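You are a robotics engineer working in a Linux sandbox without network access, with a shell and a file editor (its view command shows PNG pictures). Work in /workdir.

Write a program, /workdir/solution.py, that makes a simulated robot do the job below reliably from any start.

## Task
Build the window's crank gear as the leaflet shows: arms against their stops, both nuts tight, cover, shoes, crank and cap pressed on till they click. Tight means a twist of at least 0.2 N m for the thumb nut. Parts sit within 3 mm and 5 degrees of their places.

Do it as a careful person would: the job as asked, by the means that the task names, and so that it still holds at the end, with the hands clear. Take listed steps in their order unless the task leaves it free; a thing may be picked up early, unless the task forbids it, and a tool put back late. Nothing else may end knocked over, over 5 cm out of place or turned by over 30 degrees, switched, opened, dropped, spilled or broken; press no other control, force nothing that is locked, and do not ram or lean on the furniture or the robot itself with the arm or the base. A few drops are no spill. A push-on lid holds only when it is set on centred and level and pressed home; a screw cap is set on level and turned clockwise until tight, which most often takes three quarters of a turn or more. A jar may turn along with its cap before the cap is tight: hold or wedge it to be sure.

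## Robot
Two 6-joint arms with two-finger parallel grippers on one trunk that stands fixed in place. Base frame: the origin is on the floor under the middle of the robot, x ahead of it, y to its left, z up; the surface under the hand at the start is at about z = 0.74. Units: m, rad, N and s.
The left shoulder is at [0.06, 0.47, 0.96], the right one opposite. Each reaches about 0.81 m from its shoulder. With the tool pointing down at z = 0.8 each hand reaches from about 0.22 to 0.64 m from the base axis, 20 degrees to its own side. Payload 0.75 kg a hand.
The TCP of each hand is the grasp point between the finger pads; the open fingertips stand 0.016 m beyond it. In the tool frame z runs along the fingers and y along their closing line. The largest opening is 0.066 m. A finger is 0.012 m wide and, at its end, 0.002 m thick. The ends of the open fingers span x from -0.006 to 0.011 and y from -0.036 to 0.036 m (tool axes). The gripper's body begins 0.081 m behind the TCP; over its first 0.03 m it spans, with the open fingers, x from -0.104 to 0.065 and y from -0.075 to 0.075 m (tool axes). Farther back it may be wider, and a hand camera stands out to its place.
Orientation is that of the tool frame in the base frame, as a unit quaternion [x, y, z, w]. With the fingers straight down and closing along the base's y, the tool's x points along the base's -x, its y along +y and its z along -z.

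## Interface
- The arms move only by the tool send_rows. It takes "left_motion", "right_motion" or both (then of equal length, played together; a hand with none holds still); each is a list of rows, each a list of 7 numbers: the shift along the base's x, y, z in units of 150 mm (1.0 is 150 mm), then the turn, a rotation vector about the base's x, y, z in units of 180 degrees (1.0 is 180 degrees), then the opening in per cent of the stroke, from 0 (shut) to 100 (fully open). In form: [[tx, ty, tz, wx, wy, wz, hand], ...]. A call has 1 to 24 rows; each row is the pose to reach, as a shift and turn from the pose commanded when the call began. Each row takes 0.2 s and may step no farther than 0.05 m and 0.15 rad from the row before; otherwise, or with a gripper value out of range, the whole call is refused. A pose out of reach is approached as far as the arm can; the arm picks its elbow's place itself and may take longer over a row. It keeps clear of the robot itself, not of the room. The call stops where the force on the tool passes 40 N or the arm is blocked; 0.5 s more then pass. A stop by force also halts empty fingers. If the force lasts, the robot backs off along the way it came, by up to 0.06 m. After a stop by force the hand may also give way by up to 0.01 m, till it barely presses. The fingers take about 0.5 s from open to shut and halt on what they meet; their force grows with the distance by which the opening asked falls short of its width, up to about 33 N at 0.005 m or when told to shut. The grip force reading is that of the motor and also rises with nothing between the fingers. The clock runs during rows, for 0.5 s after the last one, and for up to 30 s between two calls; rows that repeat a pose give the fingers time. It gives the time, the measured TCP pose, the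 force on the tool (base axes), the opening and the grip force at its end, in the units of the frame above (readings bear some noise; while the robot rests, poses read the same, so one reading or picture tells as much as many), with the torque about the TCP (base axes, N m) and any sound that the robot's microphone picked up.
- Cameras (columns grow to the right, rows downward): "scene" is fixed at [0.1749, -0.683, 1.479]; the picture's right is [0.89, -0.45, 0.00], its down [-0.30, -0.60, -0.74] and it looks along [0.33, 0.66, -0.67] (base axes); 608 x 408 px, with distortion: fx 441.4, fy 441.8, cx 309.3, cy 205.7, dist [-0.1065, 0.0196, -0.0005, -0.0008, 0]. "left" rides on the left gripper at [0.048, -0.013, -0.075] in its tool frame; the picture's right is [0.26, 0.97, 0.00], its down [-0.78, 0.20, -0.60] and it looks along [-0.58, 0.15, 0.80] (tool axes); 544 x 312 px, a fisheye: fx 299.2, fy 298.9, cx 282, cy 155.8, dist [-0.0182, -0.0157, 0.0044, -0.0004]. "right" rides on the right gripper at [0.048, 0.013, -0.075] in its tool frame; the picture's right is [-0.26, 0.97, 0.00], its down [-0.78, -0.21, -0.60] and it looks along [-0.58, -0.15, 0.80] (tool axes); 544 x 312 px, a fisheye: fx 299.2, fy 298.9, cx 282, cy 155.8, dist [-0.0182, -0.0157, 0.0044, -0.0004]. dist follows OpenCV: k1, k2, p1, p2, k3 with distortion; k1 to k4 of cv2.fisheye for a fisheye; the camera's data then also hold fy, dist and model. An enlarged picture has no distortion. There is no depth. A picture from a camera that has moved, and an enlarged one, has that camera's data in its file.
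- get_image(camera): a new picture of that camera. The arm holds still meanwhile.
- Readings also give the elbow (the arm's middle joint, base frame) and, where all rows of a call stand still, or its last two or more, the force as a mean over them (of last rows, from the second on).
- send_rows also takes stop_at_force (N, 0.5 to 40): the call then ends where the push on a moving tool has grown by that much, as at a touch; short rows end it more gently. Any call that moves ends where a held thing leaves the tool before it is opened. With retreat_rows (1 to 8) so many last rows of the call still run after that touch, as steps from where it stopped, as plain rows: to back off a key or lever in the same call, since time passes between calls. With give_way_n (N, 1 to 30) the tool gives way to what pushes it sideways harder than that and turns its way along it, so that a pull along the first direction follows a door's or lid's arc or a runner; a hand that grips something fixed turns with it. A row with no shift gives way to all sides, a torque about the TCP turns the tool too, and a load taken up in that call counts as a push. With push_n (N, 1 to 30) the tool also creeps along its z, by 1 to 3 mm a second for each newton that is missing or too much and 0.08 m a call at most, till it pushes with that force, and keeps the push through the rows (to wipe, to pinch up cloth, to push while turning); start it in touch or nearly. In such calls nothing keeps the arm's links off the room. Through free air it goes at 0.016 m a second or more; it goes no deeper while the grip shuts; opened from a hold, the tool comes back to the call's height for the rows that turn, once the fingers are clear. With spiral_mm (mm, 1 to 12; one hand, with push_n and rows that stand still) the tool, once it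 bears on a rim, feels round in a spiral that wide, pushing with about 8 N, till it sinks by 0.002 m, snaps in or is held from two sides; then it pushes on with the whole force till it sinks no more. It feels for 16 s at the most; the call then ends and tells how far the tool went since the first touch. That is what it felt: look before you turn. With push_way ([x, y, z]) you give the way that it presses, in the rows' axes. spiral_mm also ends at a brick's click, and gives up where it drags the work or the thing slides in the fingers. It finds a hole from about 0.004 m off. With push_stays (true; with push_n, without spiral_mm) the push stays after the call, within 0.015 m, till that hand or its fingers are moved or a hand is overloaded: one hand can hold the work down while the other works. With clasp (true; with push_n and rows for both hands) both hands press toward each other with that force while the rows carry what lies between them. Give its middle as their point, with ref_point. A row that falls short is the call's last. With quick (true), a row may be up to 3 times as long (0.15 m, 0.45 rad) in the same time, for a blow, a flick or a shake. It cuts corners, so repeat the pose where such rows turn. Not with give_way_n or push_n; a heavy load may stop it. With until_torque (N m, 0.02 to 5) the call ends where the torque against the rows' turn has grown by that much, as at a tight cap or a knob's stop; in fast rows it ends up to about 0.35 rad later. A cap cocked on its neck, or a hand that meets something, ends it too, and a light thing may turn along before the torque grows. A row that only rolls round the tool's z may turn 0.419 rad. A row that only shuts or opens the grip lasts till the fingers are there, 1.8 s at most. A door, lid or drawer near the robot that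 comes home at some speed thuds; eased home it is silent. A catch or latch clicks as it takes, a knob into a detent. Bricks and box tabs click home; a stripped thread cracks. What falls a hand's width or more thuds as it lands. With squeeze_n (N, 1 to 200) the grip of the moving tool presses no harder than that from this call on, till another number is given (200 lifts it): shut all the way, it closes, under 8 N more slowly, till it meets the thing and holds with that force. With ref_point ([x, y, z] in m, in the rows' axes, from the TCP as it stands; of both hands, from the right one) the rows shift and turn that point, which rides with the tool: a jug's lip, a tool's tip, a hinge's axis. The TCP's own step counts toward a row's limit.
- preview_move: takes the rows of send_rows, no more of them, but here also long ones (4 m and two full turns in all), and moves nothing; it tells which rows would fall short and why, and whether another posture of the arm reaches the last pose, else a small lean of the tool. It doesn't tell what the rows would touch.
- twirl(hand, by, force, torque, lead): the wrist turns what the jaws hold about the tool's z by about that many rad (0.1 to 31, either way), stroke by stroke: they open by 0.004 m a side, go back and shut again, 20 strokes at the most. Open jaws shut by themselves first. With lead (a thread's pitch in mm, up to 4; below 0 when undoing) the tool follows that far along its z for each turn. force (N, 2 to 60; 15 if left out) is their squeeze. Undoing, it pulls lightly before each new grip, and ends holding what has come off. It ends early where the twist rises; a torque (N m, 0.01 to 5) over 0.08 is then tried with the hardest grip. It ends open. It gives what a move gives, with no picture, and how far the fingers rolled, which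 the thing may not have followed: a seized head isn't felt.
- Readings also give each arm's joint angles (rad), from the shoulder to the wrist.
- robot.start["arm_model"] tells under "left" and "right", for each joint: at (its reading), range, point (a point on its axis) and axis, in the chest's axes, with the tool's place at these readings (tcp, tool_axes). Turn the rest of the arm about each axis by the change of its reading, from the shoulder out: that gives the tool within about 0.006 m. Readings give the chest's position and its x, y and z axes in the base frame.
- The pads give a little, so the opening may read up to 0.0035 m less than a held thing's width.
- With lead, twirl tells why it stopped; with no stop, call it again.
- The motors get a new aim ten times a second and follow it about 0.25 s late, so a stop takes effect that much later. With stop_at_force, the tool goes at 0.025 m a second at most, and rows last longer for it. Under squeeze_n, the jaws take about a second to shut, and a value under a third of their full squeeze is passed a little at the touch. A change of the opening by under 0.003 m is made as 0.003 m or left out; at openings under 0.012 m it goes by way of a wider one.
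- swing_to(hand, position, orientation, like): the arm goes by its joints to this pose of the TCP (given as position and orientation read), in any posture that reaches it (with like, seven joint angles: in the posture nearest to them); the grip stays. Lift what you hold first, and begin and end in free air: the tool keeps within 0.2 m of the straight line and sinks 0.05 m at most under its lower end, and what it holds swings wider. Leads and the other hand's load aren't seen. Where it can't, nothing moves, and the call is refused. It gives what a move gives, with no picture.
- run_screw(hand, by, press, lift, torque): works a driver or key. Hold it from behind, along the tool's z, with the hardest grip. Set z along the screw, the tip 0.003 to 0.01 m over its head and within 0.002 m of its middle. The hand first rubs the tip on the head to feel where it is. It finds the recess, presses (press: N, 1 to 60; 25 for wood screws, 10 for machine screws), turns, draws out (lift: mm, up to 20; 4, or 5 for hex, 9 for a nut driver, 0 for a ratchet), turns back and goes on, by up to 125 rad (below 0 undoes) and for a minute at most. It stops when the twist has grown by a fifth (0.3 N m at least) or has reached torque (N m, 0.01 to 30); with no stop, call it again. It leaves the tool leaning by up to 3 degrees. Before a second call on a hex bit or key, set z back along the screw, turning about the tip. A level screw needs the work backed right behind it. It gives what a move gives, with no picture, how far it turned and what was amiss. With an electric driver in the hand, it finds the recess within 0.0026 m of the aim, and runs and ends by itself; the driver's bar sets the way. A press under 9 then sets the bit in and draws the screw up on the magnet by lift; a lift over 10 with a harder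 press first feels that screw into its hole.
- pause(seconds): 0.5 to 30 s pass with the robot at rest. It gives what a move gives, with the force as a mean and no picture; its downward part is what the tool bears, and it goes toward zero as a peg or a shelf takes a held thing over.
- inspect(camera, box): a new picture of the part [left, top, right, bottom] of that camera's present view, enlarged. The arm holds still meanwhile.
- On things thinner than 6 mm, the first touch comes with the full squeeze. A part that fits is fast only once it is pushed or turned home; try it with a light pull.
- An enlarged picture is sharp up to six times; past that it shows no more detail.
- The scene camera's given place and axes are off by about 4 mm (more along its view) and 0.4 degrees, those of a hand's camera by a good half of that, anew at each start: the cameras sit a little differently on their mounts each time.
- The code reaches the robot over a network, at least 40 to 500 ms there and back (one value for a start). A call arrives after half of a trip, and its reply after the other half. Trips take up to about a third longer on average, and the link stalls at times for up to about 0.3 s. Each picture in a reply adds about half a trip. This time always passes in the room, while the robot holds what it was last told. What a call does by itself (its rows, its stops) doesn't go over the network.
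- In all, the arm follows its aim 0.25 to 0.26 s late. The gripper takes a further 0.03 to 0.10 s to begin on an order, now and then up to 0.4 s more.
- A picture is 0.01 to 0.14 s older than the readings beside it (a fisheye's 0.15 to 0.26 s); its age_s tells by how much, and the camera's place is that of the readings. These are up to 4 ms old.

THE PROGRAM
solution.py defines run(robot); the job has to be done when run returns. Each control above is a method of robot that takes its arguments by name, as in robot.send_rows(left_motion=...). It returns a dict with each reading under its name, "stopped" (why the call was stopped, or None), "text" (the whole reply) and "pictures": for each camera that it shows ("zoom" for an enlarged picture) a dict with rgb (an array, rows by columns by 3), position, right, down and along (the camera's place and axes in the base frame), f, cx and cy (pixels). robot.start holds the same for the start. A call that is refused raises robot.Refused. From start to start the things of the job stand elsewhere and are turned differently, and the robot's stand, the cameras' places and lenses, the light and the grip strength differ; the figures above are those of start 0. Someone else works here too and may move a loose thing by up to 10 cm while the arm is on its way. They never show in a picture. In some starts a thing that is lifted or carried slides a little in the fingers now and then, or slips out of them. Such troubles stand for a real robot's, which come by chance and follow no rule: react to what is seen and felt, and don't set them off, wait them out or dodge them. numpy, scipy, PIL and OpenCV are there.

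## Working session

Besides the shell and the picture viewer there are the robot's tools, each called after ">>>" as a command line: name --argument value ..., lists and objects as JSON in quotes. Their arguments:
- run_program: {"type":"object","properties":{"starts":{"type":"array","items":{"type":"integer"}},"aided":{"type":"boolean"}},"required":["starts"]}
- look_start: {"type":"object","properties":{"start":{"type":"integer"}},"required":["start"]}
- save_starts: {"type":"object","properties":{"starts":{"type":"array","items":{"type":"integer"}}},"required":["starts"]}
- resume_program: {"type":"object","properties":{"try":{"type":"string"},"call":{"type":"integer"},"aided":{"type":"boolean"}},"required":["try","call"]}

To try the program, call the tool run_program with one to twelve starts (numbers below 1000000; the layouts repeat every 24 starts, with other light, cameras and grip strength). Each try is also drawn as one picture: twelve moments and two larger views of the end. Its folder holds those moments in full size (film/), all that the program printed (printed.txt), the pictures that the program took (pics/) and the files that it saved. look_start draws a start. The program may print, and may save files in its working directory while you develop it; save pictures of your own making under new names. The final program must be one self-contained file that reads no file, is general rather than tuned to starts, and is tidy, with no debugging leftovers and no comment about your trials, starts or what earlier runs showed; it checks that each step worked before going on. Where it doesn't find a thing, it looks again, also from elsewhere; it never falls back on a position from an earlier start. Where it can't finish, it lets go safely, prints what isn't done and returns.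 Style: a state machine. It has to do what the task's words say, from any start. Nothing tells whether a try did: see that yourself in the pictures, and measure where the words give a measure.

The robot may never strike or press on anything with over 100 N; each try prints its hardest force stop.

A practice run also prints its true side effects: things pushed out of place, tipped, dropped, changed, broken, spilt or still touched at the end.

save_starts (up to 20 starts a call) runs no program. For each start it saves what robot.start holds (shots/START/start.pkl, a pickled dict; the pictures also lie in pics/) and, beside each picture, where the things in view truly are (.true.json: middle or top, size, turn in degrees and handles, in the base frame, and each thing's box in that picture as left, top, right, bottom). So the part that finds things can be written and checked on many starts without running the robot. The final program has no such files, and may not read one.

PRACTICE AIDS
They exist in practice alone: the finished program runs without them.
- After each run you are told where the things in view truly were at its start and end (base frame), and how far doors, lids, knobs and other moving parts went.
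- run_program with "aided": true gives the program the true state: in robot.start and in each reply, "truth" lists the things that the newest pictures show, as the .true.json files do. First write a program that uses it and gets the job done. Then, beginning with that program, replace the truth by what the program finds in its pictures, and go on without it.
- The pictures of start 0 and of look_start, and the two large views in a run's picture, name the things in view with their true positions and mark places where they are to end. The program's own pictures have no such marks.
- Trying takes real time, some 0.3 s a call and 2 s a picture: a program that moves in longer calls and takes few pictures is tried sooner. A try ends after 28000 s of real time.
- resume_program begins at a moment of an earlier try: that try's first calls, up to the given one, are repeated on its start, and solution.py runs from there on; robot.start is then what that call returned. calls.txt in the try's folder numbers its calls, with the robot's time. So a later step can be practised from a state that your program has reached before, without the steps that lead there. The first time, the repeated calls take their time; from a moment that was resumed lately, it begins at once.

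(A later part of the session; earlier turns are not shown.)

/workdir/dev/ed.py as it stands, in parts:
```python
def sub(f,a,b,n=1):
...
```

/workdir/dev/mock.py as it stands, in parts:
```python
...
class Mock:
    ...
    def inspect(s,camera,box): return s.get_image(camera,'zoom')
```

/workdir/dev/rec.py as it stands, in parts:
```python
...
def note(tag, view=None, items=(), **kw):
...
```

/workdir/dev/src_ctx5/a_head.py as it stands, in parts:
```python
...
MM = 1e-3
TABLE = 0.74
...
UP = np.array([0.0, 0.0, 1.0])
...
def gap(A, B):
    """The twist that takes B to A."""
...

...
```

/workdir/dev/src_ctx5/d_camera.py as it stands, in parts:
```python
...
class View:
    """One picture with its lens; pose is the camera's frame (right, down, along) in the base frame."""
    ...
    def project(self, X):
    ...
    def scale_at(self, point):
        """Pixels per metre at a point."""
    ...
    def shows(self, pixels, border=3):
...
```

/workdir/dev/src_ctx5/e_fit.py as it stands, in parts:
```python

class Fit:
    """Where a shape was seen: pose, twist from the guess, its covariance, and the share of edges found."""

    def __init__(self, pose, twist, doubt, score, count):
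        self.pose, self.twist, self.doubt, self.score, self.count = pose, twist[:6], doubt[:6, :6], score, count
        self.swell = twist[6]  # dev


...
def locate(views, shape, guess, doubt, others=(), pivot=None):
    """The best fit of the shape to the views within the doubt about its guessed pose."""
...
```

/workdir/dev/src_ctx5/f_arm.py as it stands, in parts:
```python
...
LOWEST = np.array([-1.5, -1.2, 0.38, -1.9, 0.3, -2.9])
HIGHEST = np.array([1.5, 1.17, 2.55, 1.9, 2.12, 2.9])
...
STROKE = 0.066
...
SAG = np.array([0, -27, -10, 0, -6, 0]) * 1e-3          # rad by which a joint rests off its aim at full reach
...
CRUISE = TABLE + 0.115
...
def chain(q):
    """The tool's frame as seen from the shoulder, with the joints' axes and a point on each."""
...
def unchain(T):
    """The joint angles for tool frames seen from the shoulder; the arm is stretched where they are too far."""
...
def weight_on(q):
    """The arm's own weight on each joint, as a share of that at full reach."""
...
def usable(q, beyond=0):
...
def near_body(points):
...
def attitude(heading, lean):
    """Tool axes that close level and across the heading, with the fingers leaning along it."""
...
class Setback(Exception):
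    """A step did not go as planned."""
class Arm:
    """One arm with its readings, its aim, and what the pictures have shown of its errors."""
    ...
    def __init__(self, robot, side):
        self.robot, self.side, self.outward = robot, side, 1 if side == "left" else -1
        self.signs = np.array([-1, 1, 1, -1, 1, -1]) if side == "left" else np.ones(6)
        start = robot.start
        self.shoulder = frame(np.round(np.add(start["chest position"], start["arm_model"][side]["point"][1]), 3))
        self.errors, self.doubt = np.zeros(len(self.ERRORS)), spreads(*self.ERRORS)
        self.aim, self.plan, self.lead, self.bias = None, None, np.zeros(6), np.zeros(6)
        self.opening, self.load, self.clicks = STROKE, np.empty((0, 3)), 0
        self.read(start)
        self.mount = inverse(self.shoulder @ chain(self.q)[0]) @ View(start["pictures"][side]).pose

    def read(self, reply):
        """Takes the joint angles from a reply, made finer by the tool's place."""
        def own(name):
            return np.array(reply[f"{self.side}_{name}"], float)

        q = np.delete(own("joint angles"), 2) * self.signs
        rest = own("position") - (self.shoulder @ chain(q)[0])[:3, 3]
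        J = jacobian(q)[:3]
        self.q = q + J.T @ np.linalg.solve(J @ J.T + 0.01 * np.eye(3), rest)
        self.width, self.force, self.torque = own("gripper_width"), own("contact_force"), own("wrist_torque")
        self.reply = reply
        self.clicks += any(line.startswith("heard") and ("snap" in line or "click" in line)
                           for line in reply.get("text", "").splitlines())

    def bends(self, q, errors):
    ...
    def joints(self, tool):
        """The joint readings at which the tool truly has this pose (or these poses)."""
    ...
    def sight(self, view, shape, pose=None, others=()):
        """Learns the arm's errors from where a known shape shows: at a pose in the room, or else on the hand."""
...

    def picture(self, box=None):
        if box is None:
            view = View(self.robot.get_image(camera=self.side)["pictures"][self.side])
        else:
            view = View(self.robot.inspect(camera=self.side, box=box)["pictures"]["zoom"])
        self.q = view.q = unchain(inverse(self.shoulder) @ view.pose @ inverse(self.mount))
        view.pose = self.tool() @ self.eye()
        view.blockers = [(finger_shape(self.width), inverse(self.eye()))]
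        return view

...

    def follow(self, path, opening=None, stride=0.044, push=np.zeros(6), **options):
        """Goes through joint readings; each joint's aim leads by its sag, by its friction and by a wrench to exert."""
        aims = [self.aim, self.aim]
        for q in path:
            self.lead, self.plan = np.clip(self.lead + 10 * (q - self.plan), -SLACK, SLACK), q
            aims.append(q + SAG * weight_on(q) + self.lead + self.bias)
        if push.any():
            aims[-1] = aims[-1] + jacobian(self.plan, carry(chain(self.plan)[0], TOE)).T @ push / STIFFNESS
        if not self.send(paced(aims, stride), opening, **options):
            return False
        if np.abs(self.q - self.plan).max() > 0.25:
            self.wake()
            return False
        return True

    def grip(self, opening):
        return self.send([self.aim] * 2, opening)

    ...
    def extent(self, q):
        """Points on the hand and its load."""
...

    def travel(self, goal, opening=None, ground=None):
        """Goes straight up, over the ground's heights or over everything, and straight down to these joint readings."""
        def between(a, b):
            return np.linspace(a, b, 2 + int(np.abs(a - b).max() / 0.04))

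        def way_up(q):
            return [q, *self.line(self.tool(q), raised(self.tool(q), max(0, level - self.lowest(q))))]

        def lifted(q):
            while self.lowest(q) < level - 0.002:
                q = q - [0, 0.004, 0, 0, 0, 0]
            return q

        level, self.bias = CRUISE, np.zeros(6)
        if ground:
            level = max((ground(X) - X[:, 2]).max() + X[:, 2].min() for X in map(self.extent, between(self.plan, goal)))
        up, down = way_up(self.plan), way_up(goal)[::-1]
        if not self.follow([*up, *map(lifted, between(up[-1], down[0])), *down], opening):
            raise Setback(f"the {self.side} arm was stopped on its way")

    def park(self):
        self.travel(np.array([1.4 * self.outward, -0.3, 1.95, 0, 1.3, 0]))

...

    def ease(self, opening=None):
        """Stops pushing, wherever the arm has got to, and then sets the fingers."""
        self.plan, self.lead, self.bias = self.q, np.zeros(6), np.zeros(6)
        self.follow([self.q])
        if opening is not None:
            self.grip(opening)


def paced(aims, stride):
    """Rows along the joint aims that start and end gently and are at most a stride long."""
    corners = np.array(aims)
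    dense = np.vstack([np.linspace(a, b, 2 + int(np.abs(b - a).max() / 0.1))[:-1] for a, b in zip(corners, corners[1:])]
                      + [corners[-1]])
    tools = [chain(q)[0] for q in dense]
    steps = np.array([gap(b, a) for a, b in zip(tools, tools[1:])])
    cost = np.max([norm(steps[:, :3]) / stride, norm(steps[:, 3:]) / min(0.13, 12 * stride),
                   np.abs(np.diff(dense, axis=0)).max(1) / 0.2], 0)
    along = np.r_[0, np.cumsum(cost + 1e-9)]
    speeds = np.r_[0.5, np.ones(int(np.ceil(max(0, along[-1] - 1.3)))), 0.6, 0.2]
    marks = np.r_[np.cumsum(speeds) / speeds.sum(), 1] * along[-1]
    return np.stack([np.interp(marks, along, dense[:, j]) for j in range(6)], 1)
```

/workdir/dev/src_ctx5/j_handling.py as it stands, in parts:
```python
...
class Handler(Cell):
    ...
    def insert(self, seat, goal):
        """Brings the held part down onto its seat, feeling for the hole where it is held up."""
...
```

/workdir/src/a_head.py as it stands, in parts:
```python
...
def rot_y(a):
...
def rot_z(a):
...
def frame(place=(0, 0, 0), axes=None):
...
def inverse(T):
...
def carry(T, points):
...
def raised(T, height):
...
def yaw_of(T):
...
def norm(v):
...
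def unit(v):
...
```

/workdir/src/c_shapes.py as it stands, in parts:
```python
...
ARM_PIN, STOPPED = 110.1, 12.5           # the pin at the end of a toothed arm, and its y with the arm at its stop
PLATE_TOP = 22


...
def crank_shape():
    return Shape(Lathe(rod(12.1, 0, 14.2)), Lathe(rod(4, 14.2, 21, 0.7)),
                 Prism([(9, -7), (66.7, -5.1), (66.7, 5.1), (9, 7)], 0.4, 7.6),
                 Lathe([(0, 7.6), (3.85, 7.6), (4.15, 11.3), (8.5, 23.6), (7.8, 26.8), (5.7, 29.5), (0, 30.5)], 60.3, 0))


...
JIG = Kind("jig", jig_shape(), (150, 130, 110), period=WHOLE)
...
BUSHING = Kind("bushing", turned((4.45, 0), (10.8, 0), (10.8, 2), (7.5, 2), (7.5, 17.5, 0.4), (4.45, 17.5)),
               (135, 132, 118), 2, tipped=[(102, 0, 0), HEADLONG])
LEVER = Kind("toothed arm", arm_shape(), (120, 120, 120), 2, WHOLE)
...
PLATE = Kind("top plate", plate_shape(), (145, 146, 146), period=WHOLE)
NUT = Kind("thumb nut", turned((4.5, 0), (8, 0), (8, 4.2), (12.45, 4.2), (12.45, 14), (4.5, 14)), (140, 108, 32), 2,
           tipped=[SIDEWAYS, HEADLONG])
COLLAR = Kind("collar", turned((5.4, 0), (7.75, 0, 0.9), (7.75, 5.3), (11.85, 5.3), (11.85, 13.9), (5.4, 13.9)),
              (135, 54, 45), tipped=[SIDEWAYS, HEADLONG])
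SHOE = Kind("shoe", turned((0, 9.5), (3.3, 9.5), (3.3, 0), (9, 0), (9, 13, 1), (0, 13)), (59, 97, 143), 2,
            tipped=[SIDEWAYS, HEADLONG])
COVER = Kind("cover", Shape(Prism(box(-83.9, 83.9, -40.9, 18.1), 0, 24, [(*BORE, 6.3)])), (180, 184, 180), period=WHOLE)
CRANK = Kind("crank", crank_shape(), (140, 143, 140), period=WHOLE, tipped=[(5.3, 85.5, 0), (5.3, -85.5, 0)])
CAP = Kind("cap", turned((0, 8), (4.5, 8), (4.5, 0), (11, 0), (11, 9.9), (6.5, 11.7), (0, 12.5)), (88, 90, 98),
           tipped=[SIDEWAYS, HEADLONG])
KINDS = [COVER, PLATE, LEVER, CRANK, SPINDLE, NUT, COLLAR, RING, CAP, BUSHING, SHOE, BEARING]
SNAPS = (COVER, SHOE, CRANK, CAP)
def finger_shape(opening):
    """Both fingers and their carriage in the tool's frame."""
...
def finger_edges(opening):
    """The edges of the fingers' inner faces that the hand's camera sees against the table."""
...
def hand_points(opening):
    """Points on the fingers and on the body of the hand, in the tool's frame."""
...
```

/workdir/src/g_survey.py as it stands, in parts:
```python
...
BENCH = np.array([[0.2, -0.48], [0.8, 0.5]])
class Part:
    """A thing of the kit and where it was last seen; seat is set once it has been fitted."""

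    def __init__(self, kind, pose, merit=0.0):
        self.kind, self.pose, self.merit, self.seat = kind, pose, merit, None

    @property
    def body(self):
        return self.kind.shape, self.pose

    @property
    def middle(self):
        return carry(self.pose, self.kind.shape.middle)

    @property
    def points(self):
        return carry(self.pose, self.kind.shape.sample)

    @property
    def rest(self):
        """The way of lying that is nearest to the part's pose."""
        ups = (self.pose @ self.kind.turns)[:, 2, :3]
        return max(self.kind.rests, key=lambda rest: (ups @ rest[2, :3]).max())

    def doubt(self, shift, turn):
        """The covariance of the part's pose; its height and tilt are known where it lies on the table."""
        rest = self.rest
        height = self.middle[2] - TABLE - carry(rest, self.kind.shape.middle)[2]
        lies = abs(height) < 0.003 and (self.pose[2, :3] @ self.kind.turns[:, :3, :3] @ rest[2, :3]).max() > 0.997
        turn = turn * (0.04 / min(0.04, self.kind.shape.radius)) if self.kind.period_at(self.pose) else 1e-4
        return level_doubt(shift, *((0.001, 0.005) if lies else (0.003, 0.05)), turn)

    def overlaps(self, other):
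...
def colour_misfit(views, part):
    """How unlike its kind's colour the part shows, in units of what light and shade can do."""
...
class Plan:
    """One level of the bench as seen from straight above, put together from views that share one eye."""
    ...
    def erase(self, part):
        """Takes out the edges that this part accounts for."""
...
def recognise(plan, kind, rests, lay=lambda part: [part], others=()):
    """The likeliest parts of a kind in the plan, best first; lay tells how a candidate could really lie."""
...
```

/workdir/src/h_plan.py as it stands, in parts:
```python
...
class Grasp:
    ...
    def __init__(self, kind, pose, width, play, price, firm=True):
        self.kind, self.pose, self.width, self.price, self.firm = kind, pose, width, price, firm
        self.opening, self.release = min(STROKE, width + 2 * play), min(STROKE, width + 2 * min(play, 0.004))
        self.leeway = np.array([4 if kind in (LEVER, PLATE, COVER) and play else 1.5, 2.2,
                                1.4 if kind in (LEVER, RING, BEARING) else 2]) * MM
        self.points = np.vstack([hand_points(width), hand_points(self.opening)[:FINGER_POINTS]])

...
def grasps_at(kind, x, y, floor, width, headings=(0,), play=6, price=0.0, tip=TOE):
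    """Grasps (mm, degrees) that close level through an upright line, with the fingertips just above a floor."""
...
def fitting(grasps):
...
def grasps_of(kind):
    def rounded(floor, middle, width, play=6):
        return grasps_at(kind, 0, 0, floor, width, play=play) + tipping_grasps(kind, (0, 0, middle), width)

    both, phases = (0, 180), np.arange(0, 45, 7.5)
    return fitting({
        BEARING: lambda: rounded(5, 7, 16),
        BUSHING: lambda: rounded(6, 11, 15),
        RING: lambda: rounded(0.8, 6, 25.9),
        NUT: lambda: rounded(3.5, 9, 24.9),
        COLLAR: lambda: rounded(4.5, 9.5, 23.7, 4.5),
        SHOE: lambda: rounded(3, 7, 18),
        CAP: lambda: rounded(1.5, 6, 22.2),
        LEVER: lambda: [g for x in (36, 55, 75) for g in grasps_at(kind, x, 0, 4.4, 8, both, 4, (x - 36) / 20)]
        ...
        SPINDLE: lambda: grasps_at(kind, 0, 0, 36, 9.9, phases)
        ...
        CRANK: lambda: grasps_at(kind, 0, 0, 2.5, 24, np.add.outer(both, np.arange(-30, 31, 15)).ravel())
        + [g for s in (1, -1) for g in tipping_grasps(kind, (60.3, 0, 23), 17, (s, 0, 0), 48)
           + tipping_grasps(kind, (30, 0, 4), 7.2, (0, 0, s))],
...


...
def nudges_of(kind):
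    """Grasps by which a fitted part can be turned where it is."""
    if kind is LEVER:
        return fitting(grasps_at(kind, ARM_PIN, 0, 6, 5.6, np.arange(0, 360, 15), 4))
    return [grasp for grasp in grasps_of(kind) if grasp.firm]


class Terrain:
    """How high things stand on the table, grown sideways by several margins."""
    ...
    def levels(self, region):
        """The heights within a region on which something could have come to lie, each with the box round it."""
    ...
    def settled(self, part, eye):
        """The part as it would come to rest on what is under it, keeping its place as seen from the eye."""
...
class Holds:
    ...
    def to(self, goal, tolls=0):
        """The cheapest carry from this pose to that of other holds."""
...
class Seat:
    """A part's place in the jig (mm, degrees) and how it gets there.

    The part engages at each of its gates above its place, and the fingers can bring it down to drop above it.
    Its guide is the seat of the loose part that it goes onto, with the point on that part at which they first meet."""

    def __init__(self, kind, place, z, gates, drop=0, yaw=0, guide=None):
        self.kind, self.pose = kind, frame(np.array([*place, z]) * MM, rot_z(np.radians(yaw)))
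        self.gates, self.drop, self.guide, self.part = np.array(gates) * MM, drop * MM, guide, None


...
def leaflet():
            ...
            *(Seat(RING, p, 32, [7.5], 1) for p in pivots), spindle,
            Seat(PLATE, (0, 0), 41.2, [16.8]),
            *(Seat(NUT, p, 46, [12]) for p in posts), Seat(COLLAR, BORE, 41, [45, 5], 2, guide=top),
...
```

```bash
cd /workdir && awk '$1>=925 && $1<=985' runs/020_start0/notes.txt | grep -v -E 'sight|take' | cut -c1-190 | head -50; echo; awk '$1>=1085 && $1<=1103' runs/020_start2/notes.txt | grep -v -E 'sight|take' | cut -c1-190; awk '$1>=1150 && $1<=1163' runs/020_start2/notes.txt | grep -v -E 'sight|take' | cut -c1-190
```

```text
925 1695s spot score=0.69 twist=[-2.7 4.8 -0.8 -1.0 -1.7 -0.0] misfit=0.97 flip=False
925 1695s ===== kind=thumb nut moves=[('left', 0.8)] lean=24.00
926 1699s event text=['stops so far: 7, the hardest at 40 N']
928 1701s event text=['stops so far: 7, the hardest at 40 N']
930 1703s event text=['stops so far: 7, the hardest at 40 N']
931 1706s event text=['stops so far: 7, the hardest at 40 N']
932 1707s event text=['stops so far: 7, the hardest at 40 N']
933 1709s event text=['stops so far: 7, the hardest at 40 N']
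934 1709s landed miss=[-0.7 0.4 0.3]
935 1711s event text=['stops so far: 7, the hardest at 40 N']
935 1711s closed width=[24.5] want=24.9m moved=[0.0 -0.6 0.0 -6.3 4.0 4.7]
936 1713s event text=['stops so far: 7, the hardest at 40 N']
937 1713s study score=0.63 twist=[-0.1 -0.5 0.5 -33.0 -10.0 0.0] lscore=0.65 width=[24.5]
937 @fit
938 1717s event text=['stops so far: 7, the hardest at 40 N']
939 1717s study score=0.62 twist=[0.3 -0.3 0.4 14.3 1.7 -0.0] lscore=0.62 width=[24.5]
940 1719s event text=['stops so far: 7, the hardest at 40 N']
941 1719s study score=0.60 twist=[0.2 -0.2 0.4 14.3 3.1 0.0] lscore=0.60 width=[24.5]
942 1721s event text=['stops so far: 7, the hardest at 40 N']
943 1723s event text=['stops so far: 7, the hardest at 40 N']
944 1725s event text=['stops so far: 7, the hardest at 40 N']
945 1726s event text=['stops so far: 7, the hardest at 40 N']
946 1728s event text=['stops so far: 7, the hardest at 40 N']
946 1728s peck spot=[0.0 0.0] was=[-1.4 -0.1 -0.2] now=[-0.9 -0.0 -3.4] force=[-2.4 1.3 1.9]
946 1728s down planned=9.5m off=[0.0 0.0 8.6 2.7 2.0 -1.7] force=[-2.4 1.3 1.9]
947 1730s event text=['stops so far: 7, the hardest at 40 N']
947 1730s down planned=6.0m off=[0.3 0.3 5.2 1.9 1.3 -1.2] force=[1.5 -3.1 2.3]
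948 1731s event text=['stops so far: 7, the hardest at 40 N']
948 1731s down planned=2.5m off=[0.4 0.1 2.3 1.0 1.6 0.5] force=[-1.4 1.2 2.4]
949 1733s event text=['stops so far: 7, the hardest at 40 N']
949 1733s down planned=-1.0m off=[0.1 0.1 -1.9 1.1 1.7 0.6] force=[-2.0 1.8 1.9]
950 1735s event text=['stops so far: 7, the hardest at 40 N']
950 1735s down planned=-4.5m off=[0.8 0.2 -3.0 -0.9 -0.4 0.7] force=[-1.0 0.2 4.2]
951 1736s event text=['stops so far: 7, the hardest at 40 N']
951 1736s down planned=-6.0m off=[0.9 0.3 -3.1 -1.9 -1.5 0.9] force=[-5.1 4.6 5.3]
952 1736s study score=0.58 twist=[0.2 -0.3 0.4 13.4 0.7 0.0] lscore=0.59 width=[24.5]
952 @fasten
952 1736s range lo=-1.77 hi=0.13 lean=30.00
953 1738s event text=['stops so far: 7, the hardest at 40 N']
954 1740s event text=['stops so far: 7, the hardest at 40 N']
955 1743s event text=['stops so far: 7, the hardest at 40 N']
955 1743s regrip miss=[-1.2 0.6 -0.4]
956 1744s event text=['stops so far: 7, the hardest at 40 N']
957 1749s event text=['stops so far: 7, the hardest at 40 N']
957 1749s turn height=7.5m off=[0.3 1.0 0.8] tq=[190.0 180.0 0.0] width=[15.5]
958 1750s event text=['stops so far: 7, the hardest at 40 N']
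959 1752s event text=['stops so far: 7, the hardest at 40 N']
960 1756s event text=['stops so far: 7, the hardest at 40 N']
960 1756s regrip miss=[-0.7 0.5 0.3]
961 1758s event text=['stops so far: 7, the hardest at 40 N']

1085 2082s study score=0.79 twist=[-0.0 -0.1 0.1 -4.3 2.4 -0.0] lscore=0.79 width=[16.7]
1087 2084s study score=0.77 twist=[-0.0 -0.1 0.1 -4.1 2.9 0.0] lscore=0.78 width=[16.7]
1087 2084s guide score=0.64 twist=[0.7 0.1 0.2 -3.9 4.0 0.8] count=480 aside=[0.1 0.2 9.6]
1092 2093s peck spot=[0.0 0.0] was=[-0.6 0.9 1.1] now=[0.2 -1.3 -2.0] force=[0.1 -0.8 2.6]
1093 2095s peck spot=[0.0 0.0] was=[0.2 -1.3 -2.0] now=[1.3 -0.2 -3.3] force=[-5.2 -5.0 2.3]
1093 2095s down planned=4.8m off=[0.0 0.0 6.0 -2.0 -5.4 1.3] force=[-5.2 -5.0 2.3]
1094 2097s down planned=1.3m off=[0.5 -0.9 1.5 -5.9 -0.6 -0.3] force=[-8.5 -4.6 1.5]
1095 2099s down planned=-2.2m off=[2.3 -0.4 0.1 -2.5 -7.4 -2.1] force=[-3.9 -1.9 2.6]
1096 2100s down planned=-5.7m off=[3.1 -0.0 -0.0 0.5 -10.7 -1.5] force=[-5.1 -3.3 6.6]
1097 2100s study score=0.73 twist=[-0.1 -0.1 0.1 -7.6 8.3 -0.0] lscore=0.74 width=[16.7]
1097 @fasten
1098 2103s press want=8 off=[3.2 -0.7 -0.2 8.7 5.4 -8.3] force=[2.2 0.8 9.9]
1099 2105s press want=12 off=[1.8 -0.9 -0.5 13.1 15.7 -17.1] force=[-1.0 -0.5 13.6]
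1100 2107s event text=['heard: snap']
1100 2107s press want=16 off=[1.7 -1.0 -1.6 15.9 16.6 -18.7] force=[4.6 1.6 15.8] text=['heard: snap']
1150 2193s study score=0.67 twist=[-0.1 -0.0 -0.2 -8.7 -2.0 -0.0] lscore=0.68 width=[17.1]
1150 2193s guide score=0.58 twist=[-0.1 -0.2 0.3 1.6 -3.0 -0.8] count=277 aside=[-0.1 -0.2 9.5]
1155 2202s peck spot=[0.0 0.0] was=[-0.5 0.2 2.0] now=[-0.0 -0.7 -2.0] force=[3.3 -1.1 3.3]
1156 2204s peck spot=[0.0 0.0] was=[-0.0 -0.7 -2.0] now=[0.6 -0.2 -2.6] force=[-10.3 8.2 2.6]
1156 2204s down planned=4.8m off=[0.0 0.0 6.7 -3.6 -5.4 -0.5] force=[-10.3 8.2 2.6]
1157 2206s down planned=1.3m off=[1.5 0.6 6.7 -5.2 -7.7 -0.8] force=[-11.1 7.8 6.2]
1158 2206s study score=0.68 twist=[-0.1 0.0 -0.2 -5.7 2.6 -0.0] lscore=0.69 width=[17.1]
1158 @fasten
1159 2209s press want=8 off=[0.5 0.9 1.1 19.0 -3.1 -12.0] force=[-4.6 4.2 6.2]
1160 2211s event text=['heard: snap']
1160 2211s press want=12 off=[0.4 0.8 0.0 24.7 -11.7 -22.3] force=[5.5 -4.8 12.1] text=['heard: snap']
```

```bash
cd /workdir && awk '$1>=1292 && $1<=1365' runs/020_start2/notes.txt | grep -v -E 'sight|take' | cut -c1-200
```

```text
1293 2438s study score=0.61 twist=[0.1 -0.1 -0.8 3.3 -0.0 -4.7] lscore=0.60 width=[22.8]
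1295 2440s study score=0.69 twist=[0.0 -0.2 -1.0 -4.9 8.5 -2.5] lscore=0.69 width=[22.8]
1295 2440s guide score=0.62 twist=[-0.2 -0.3 -0.1 11.3 15.8 0.0] count=113 aside=[1.0 -1.1 11.9]
1300 2449s peck spot=[0.0 0.0] was=[-0.7 -1.1 0.2] now=[-0.6 -0.6 -2.2] force=[-1.2 -0.4 2.5]
1300 2449s down planned=9.5m off=[0.9 -0.6 9.8 -2.6 1.8 -0.3] force=[-1.2 -0.4 2.5]
1301 2451s down planned=6.0m off=[-0.4 -0.2 5.2 -0.7 2.2 -1.8] force=[3.3 -4.5 0.7]
1302 2452s down planned=2.5m off=[0.2 0.6 3.0 -5.1 -4.5 -0.8] force=[-0.9 -1.0 3.4]
1303 2454s down planned=-1.0m off=[1.0 0.6 3.0 -7.0 -8.7 -1.9] force=[-3.5 4.6 5.9]
1304 2454s study score=0.66 twist=[0.1 -0.1 -0.8 13.5 13.1 -1.7] lscore=0.66 width=[22.8]
1304 @fasten
1305 2457s press want=8 off=[1.1 0.4 2.8 4.8 -1.2 0.1] force=[4.3 -4.1 11.5]
1306 2460s press want=12 off=[0.1 1.7 2.7 2.9 5.8 0.8] force=[4.8 -6.5 15.2]
1307 2462s press want=16 off=[-1.2 2.5 2.5 2.4 7.8 3.4] force=[2.5 -5.8 17.5]
1308 2464s press want=20 off=[-3.6 3.3 1.6 10.4 8.6 -4.6] force=[5.7 -8.3 19.1]
1309 2466s press want=24 off=[-7.4 7.2 -6.0 22.9 19.3 -4.0] force=[8.4 -8.6 19.5]
1310 2469s event text=['heard: snap']
1310 2469s press want=28 off=[-8.6 8.6 -6.9 9.2 15.3 4.6] force=[19.5 -22.0 26.0] text=['heard: snap']
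1314 2475s check score=0.42 twist=[0.0 -1.0 3.3 33.8 39.3 -90.4]
1314 @choose
1316 2479s spot score=0.64 twist=[0.5 -2.2 0.2 -0.7 -0.6 0.0] misfit=0.37 flip=False
1316 2479s ===== kind=cap moves=[('right', 1.8)] lean=35.00
1320 2493s spot score=0.72 twist=[-1.3 2.1 0.2 1.1 0.4 -0.0] misfit=0.55 flip=False
1320 2493s ===== kind=cap moves=[('right', 1.9)] lean=35.00
1329 2506s landed miss=[1.2 -0.2 -1.8]
1330 2508s closed width=[20.5] want=22.2m moved=[-1.1 -0.7 -0.4 -2.6 0.1 -2.0]
1332 2510s study score=0.75 twist=[-0.1 0.2 0.1 18.3 -14.3 -0.0] lscore=0.77 width=[20.5]
1332 @fit
1334 2513s study score=0.68 twist=[-0.1 0.2 -0.1 4.3 -7.5 0.0] lscore=0.68 width=[20.5]
1336 2516s study score=0.67 twist=[-0.1 0.2 -0.0 7.0 -9.7 -0.0] lscore=0.67 width=[20.5]
1336 2516s guide score=0.64 twist=[0.5 -0.1 0.7 28.7 43.8 194.3] count=623 aside=[3.8 -1.8 7.4]
1341 2525s peck spot=[0.0 0.0] was=[1.1 -0.7 2.9] now=[1.8 -0.5 2.9] force=[0.3 0.0 4.4]
1343 2527s study score=0.64 twist=[0.0 0.1 0.2 -1.2 -28.7 0.0] lscore=0.64 width=[20.5]
1343 2527s guide score=0.39 twist=[0.2 0.1 0.5 24.0 53.1 -14.6] count=321 aside=[4.0 -1.6 7.2]
1348 2537s peck spot=[0.0 0.0] was=[1.1 0.7 2.5] now=[1.8 0.1 2.3] force=[4.1 4.0 6.1]
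1350 2539s study score=0.69 twist=[-0.0 0.2 0.1 4.6 -19.8 -0.0] lscore=0.69 width=[20.5]
1350 2539s guide score=0.39 twist=[0.2 0.1 0.4 19.9 54.4 -12.4] count=315 aside=[4.1 -1.4 7.1]
1355 2549s peck spot=[0.0 0.0] was=[-0.4 -0.5 2.7] now=[-0.1 -0.5 -2.0] force=[0.4 1.1 2.6]
1356 2551s peck spot=[0.0 0.0] was=[-0.1 -0.5 -2.0] now=[1.2 -1.0 -3.1] force=[-7.7 -7.3 1.9]
1356 2551s down planned=2.3m off=[1.2 -1.0 3.7 -0.8 -1.1 -3.3] force=[-7.7 -7.3 1.9]
1357 2553s down planned=-1.2m off=[3.1 0.1 3.0 10.7 -12.3 -0.9] force=[-1.6 -1.0 6.9]
1358 2553s study score=0.51 twist=[-1.0 0.2 -0.1 -9.5 -20.7 0.0] lscore=0.63 SLID=[-0.2 0.2 -0.3 81.3 -156.4 -0.9] width=[20.5]
1358 @fasten
1359 2556s event text=['heard: snap']
1359 2556s press want=8 off=[0.3 0.0 1.8 -11.1 6.4 -1.8] force=[-5.0 -4.1 11.1] text=['heard: snap']
1363 2561s check score=0.66 twist=[1.2 -2.5 2.4 51.9 4.5 0.0]
1363 @choose
```

```bash
cd /workdir && cat > dev/a_tmp.py <<'EOF'
from ed import sub
f='f_arm.py'
sub(f,'''        self.opening, self.load, self.clicks = STROKE, np.empty((0, 3)), 0
''','''        self.opening, self.clicks = STROKE, 0
        self.load, self.girth = np.empty((0, 3)), -np.inf
''')
sub(f,'''    def read(self, reply):''','''    def call(self, control, **arguments):
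        """Uses one of the robot's controls, and listens for a click meanwhile."""
        try:
            reply = getattr(self.robot, control)(**arguments)
        except self.robot.Refused as refusal:
            raise Setback(f"the {self.side} arm refuses: {refusal}") from refusal
        self.clicks += any(line.startswith("heard") and ("snap" in line or "click" in line)
                           for line in reply.get("text", "").splitlines())
        return reply

    def read(self, reply):''')
sub(f,'''        self.reply = reply
        self.clicks += any(line.startswith("heard") and ("snap" in line or "click" in line)
                           for line in reply.get("text", "").splitlines())
''','')
s=open('src/f_arm.py').read()
a=s.index('    def picture(self'); b=s.index('    def follow(self')
s=s[:a]+'''    def picture(self):
        view = View(self.call("get_image", camera=self.side)["pictures"][self.side])
        self.q = view.q = unchain(inverse(self.shoulder) @ view.pose @ inverse(self.mount))
        view.pose = self.tool() @ self.eye()
        view.blockers = [(finger_shape(self.width), inverse(self.eye()))]
        return view

    def wake(self):
        """Gives the arm an aim that is known."""
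        aim = self.q + SAG * weight_on(self.q)
        tool = self.shoulder @ chain(aim)[0]
        self.aim, self.plan, self.lead, self.bias = aim, self.q, np.zeros(6), np.zeros(6)
        self.read(self.call("swing_to", hand=self.side, position=tool[:3, 3].tolist(),
                            orientation=Rotation.from_matrix(tool[:3, :3]).as_quat().tolist(),
                            like=np.insert(aim * self.signs, 2, 0).tolist()))

    def send(self, aims, opening=None):
        """Sets the fingers and then plays joint aims as rows. False where a stop ended them early."""
        if opening not in (None, self.opening):
            self.opening, aims = float(opening), [self.aim, *aims]
        for first in range(0, len(aims), 24):
            before, batch = chain(self.aim)[0], aims[first:first + 24]
            rows = [[*(gap(chain(aim)[0], before) / np.repeat([0.15, np.pi], 3)).tolist(), 100 * (self.opening / STROKE)]
                    for aim in batch]
            reply = self.call("send_rows", **{f"{self.side}_motion": rows})
            self.read(reply)
            self.aim = np.array(batch[-1])
            stopped = reply["stopped"] or "out of reach" in reply["text"]
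            if stopped:
                self.wake()
            if self.width < self.girth:
                raise Setback(f"what the {self.side} hand held has slipped out")
            if stopped:
                return False
        return True

'''+s[b:]
a=s.index('    def travel(self'); b=s.index('    def park(self')
s=s[:a]+'''    def travel(self, goal, opening=None, ground=None):
        """Goes straight up, over the ground's heights or else over everything, and straight down to these joint readings."""
        path = np.linspace(self.plan, goal, 2 + int(np.abs(goal - self.plan).max() / 0.04))
        tools = np.array([self.tool(q) for q in path])
        lifts = np.array([((ground(X) if ground else CRUISE) - X[:, 2]).max() for X in map(self.extent, path)])
        fixed = [0, -1] if ground else slice(None)
        lifts[fixed] = np.maximum(lifts[fixed], 0)
        along = np.r_[0, np.cumsum(norm(np.diff(tools[:, :2, 3], axis=0)))]
        heights = (tools[:, 2, 3] + lifts - np.abs(along[:, None] - along)).max(1)
        heights = np.minimum(np.maximum.accumulate(heights), np.maximum.accumulate(heights[::-1])[::-1])
        above = [raised(tool, height - tool[2, 3]) for tool, height in zip(tools, heights)]
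        way = [*self.line(tools[0], above[0]), *map(self.joints, above), *self.line(tools[-1], above[-1])[::-1], goal]
        self.bias = np.zeros(6)
        if not self.follow(np.clip(way, LOWEST - 0.1, HIGHEST + 0.05), opening, 0.03 if ground else 0.044):
            raise Setback(f"the {self.side} arm was stopped on its way")

'''+s[b:]
open('src/f_arm.py','w').write(s)
sub(f,'push=np.zeros(6), **options):','push=np.zeros(6)):')
sub(f,'paced(aims, stride), opening, **options)','paced(aims, stride), opening)')
sub(f,'return self.send([self.aim] * 2, opening)','return self.send([self.aim], opening)')
sub(f,'min(0.13, 12 * stride)','min(0.14, 12 * stride)')
sub(f,'''    def ease(self, opening=None):
        """Stops pushing, wherever the arm has got to, and then sets the fingers."""
        self.plan, self.lead, self.bias = self.q, np.zeros(6), np.zeros(6)
        self.follow([self.q])
        if opening is not None:
            self.grip(opening)
''','''    def ease(self):
        """Stops pushing, wherever the arm has got to."""
        self.plan, self.lead, self.bias = self.q, np.zeros(6), np.zeros(6)
        self.follow([self.q])

    def press(self, tool, forces):
        """Pushes straight down under a pose of the tool, with one force after another, until something clicks."""
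        aside, self.bias = np.zeros(3), np.zeros(6)
        for force in forces:
            if self.clicks:
                break
            miss = gap(tool, self.tool())[:3]
            aside = np.clip(aside + 0.5 * miss * [1, 1, 0], -0.004, 0.004)
            self.plan = self.joints(frame(aside - miss * UP) @ tool)
            went = self.follow([self.plan], stride=0.003, push=np.r_[-force * UP, 0, 0, 0])
            note("press", want=force, off=gap(self.tool(), tool), force=self.force, clicks=self.clicks)  # dev
            if not went or norm(gap(tool, self.tool())[:2]) > 0.006:
                break
        self.ease()
''')
sub('g_survey.py','''    def doubt(self, shift, turn):''','''    @property
    def lookalikes(self):
        """The part's pose, and the one that is easily mistaken for it."""
        middle = self.kind.shape.middle
        if self.kind in (COVER, PLATE):
            return [self.pose, self.pose @ frame(middle * [2, 2, 0], rot_z(np.pi))]
        if self.kind in (BUSHING, NUT, COLLAR, SHOE, CAP):
            return [self.pose, self.pose @ frame(2 * middle, rot_y(np.pi))]
        return [self.pose]

    def doubt(self, shift, turn):''')
sub('g_survey.py','*((0.001, 0.005) if lies','*((0.0013, 0.005) if lies')
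sub('h_plan.py','''        self.points = np.vstack([hand_points(width)''','''        self.dip = 12 * MM * (kind is COVER and play > 0)
        self.points = np.vstack([hand_points(width)''')
sub('h_plan.py','''    """Grasps by which a fitted part can be turned where it is."""
    if kind is LEVER:
        return fitting(grasps_at(kind, ARM_PIN, 0, 6, 5.6, np.arange(0, 360, 15), 4))
''','''    """Grasps by which a fitted part can be turned where it is."""
    if kind in (LEVER, CRANK):
        x, floor, width = (ARM_PIN, 6, 5.6) if kind is LEVER else (KNOB, 17, 17)
        return fitting(grasps_at(kind, x, 0, floor, width, np.arange(0, 360, 15), 5))
''')
sub('h_plan.py','(60.3, 0, 23)','(KNOB, 0, 23)')
sub('c_shapes.py','(0, 30.5)], 60.3, 0)','(0, 30.5)], KNOB, 0)')
sub('c_shapes.py','PLATE_TOP = 22\n','PLATE_TOP, KNOB = 22, 60.3\n')
sub('h_plan.py','''        self.gates, self.drop, self.guide, self.part = np.array(gates) * MM, drop * MM, guide, None
''','''        self.gates, self.drop, self.guide = np.array(gates) * MM, drop * MM, guide
        self.part, self.fast, self.done = None, kind not in (NUT, *SNAPS), False
''')
sub('h_plan.py','Seat(PLATE, (0, 0), 41.2, [16.8])','Seat(PLATE, (0, 0), 41.2, [44.8, 16.8], guide=top)')
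sub('h_plan.py','''Its guide is the seat of the loose part that it goes onto, with the point on that part at which they first meet."""''','''Its guide is the seat of the loose part that it goes onto, with the point on that part at which they first meet.
    It is fast when it needs no more pressing or screwing, and done when it has also been seen in its place."""''')
EOF
python dev/a_tmp.py && cat > src/i_cell.py <<'EOF'


# ---------------------------------------------------------------- the work cell

class Cell:
    """The two arms, the jig, the parts as last seen, and the phantoms: parts that were not there after all."""

    def __init__(self, robot):
        self.robot, self.jig, self.parts, self.phantoms = robot, None, [], []
        self.arms = [Arm(robot, side) for side in ("left", "right")]
        self.busy, self.trained = None, set()

    def rest(self):
        if self.busy:
            self.busy.park()
        self.busy = None

    def engage(self, arm):
        """Makes room for this arm, and lets it learn its errors at its first turn."""
        if self.busy is not arm:
            self.rest()
            self.busy = arm
        if arm not in self.trained:
            self.train(arm)

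    def bodies(self, *without):
        return [part.body for part in self.parts if part not in without]

    def others(self, *without):
        return [self.jig.body, *self.bodies(*without)]

    def terrain(self, *without):
        return Terrain(self.jig, [part for part in self.parts if part not in without])

    def viewpoint(self, arm, place, distance, lean=0.2, swing=0.0, roll=0.0):
        """Joint readings at which the hand's camera has a place well in view from about this far, or None."""
        heading, ground = np.arctan2(*(place - arm.shoulder[:3, 3])[1::-1]) + swing, self.terrain().ground
        for farther, more in itertools.product((0, 0.04, 0.08), sorted(np.arange(-0.6, 0.9, 0.05), key=abs)):
            axes = attitude(heading, lean + more) @ rot_z(roll)
            eye = frame(axes=axes) @ arm.eye()
            q = arm.joints(frame(place - (distance + farther) * unit(eye[:3, 2] + 0.15 * eye[:3, 1]) - eye[:3, 3], axes))
            points = arm.extent(q)
            if usable(q) and 0.7 < q[2] < 2.45 and not near_body(points - 0.01) and (points[:, 2] > ground(points)).all():
                return q
        return None

    def view_of(self, place, distance, swing=0.0):
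        """A picture of a place by a hand's camera, that of the busy arm where the place is near enough; or None."""
        for arm in sorted(self.arms, key=lambda a: -a.outward * place[1] - 0.12 * (a is self.busy)):
            if (q := self.viewpoint(arm, place, distance, swing=swing)) is not None:
                self.engage(arm)
                arm.travel(q, STROKE)
                return arm.picture()
        return None

    def train(self, arm):
        """Shows the arm its own fingers, and the jig from several sides."""
        found = 0
        for aside, distance, lean, swing, roll, opening in [(0.02, 0.29, 0.1, 0, 0, 0.066), (0.04, 0.25, 0.3, 0.35, 0, 0.045),
                                                            (0, 0.26, 0.3, -0.4, 0.6, 0.03), (0.03, 0.25, 0.1, 0.1, -0.9, 0.066)]:
            q = self.viewpoint(arm, self.jig.pose[:3, 3] + [0, aside * arm.outward, 0.03], distance, lean, swing, roll)
            if q is not None:
                arm.travel(q, opening)
                view = arm.picture()
                view.blockers = []
                arm.sight(view, finger_edges(arm.width))
                view.blockers = [(finger_shape(arm.width), inverse(arm.eye()))]
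                found += arm.sight(view, *self.jig.body, self.bodies()) is not None
        if found < 2:
            raise Setback(f"the {arm.side} hand's camera does not find the jig")
        self.trained.add(arm)

    def overview(self):
        """Enlarged pictures of the whole bench from the scene camera."""
        whole = View(self.robot.start["pictures"]["scene"])
        x, y = (np.linspace(a + 0.02, b - 0.02, 40) for a, b in BENCH.T)
        pixels = whole.project(np.stack([*np.meshgrid(x, y), np.full((40, 40), TABLE)], -1).reshape(-1, 3))
        pixels = pixels[whole.shows(pixels)]
        size = whole.size / np.clip(1 / (0.55 * MM * whole.scale_at(np.r_[BENCH.mean(0), TABLE])), 2, 6)
        views = []
        for tile in np.unique(((pixels - pixels.min(0)) / (0.9 * size)).astype(int), axis=0):
            low = np.clip(pixels.min(0) + (0.9 * tile - 0.05) * size, 0, whole.size - size)
            reply = self.robot.inspect(camera="scene", box=[int(c) for c in (*low, *(low + size))])
            views.append(View(reply["pictures"]["zoom"]))
        return Plan(views, BENCH)

    def find_jig(self, plan):
        found = recognise(plan, JIG, JIG.rests)
        if not found or found[0].merit < 0.5:
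            raise Setback("the jig is not to be seen")
        pose = found[0].pose
        self.jig = Part(JIG, frame([*pose[:2, 3], TABLE], rot_z(yaw_of(pose))))

    def missing(self, kinds=KINDS):
        return [kind for kind in kinds if sum(part.kind is kind for part in self.parts) < kind.count]

    def may_lie(self, part):
        """Whether a loose part could be there: at this station, and not where something else is."""
        x, y, _ = carry(inverse(self.jig.pose), part.middle)
        return abs(x) < 0.42 and y < 0.22 and not any(map(part.overlaps, [self.jig, *self.parts]))

    def admit(self, found, least):
        """Adds the best of these finds to the parts that are known. Gives those that are too faint for it."""
        for part in found:
            part.merit -= 0.08 * sum(p.kind is part.kind and part.overlaps(p) for p in self.phantoms)
        for part in sorted(found, key=lambda p: -p.merit):
            if part.merit > least and self.missing([part.kind]) and self.may_lie(part):
                self.parts.append(part)
        return [part for part in found if self.missing([part.kind]) and self.may_lie(part)]

    def find_parts(self, plan):
        """Finds missing parts in the scene camera's plan, large ones first. Gives the places where others may be."""
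        def lay(part):
            return [part] if self.may_lie(part) else []

        for kinds, ways, least in ((KINDS[:5], 1, 0.55), (KINDS[5:], 1, 0.55), (KINDS, None, 0.55)):
            for part in (self.jig, *self.parts):
                plan.erase(part)
            faint = self.admit([part for kind in self.missing(kinds) for part in
                                recognise(plan, kind, kind.rests[:None if kind is CRANK else ways], lay)], least)
        return [part.middle for part in sorted(faint, key=lambda p: -p.merit)[:4]]

    def scan(self, view, place, least):
        """Finds missing parts in a hand camera's picture of a place: on the table, or on what stands there."""
        def lay(part):
            clearance = terrain.clearance(part.points)
            ways = [part] * int(clearance < 0.003)
            if clearance < -0.002:
                ways.append(terrain.settled(part, view.pose[:3, 3]))
            return filter(self.may_lie, ways)

        terrain, region = self.terrain(), np.clip(place[:2] + [[-0.16], [0.16]], *BENCH)
        for level, area in [(TABLE, region), *terrain.levels(region)]:
            plan = Plan([view], area + [[-0.03], [0.03]], level)
            for part in (self.jig, *self.parts) if level == TABLE else ():
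                plan.erase(part)
            found = [part for kind in self.missing() for part in recognise(plan, kind, kind.rests, lay, self.others())]
            note("scan", view, [(p.kind, p.pose) for p in sorted(found, key=lambda p: -p.merit)[:3]], level=float(level - TABLE), found=[(p.kind.name, round(float(p.merit), 2)) for p in sorted(found, key=lambda p: -p.merit)[:3]])  # dev
            self.admit(found, least)
            if not self.missing():
                break

    def spot(self, part):
        """Has a close look at a loose part, for where it lies and which way round."""
        view = self.view_of(part.middle, 0.2 + 0.6 * part.kind.shape.radius)
        if view:
            fits = [locate([view], part.kind.shape, pose, part.doubt(0.005, 0.06), self.others(part)) for pose in part.lookalikes]
            fit = fits[np.argmax([f.evidence * trust for f, trust in zip(fits, (1.1, 1))])]
            misfit = colour_misfit([view], Part(part.kind, fit.pose))
            note("spot", view, [(part.kind, fit.pose)], score=fit.score, twist=fit.twist, misfit=misfit, ev=[round(float(f.evidence)) for f in fits], flip=fit is not fits[0])  # dev
            if fit.score < 0.5 or misfit > 4:
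                self.phantoms.append(part)
                raise Setback(f"the {part.kind.name} is not where it was")
            part.pose = fit.pose
EOF
cat > dev/a_tmp.py <<'EOF'
from ed import sub
sub('e_fit.py' if 'class Fit' in open('src/e_fit.py').read() else 'd_camera.py','''        self.swell = twist[6]  # dev
''','''        self.evidence = count * (score - 0.35)
        self.swell = twist[6]  # dev
''')
EOF
python dev/a_tmp.py
```

```text
(no output)
```

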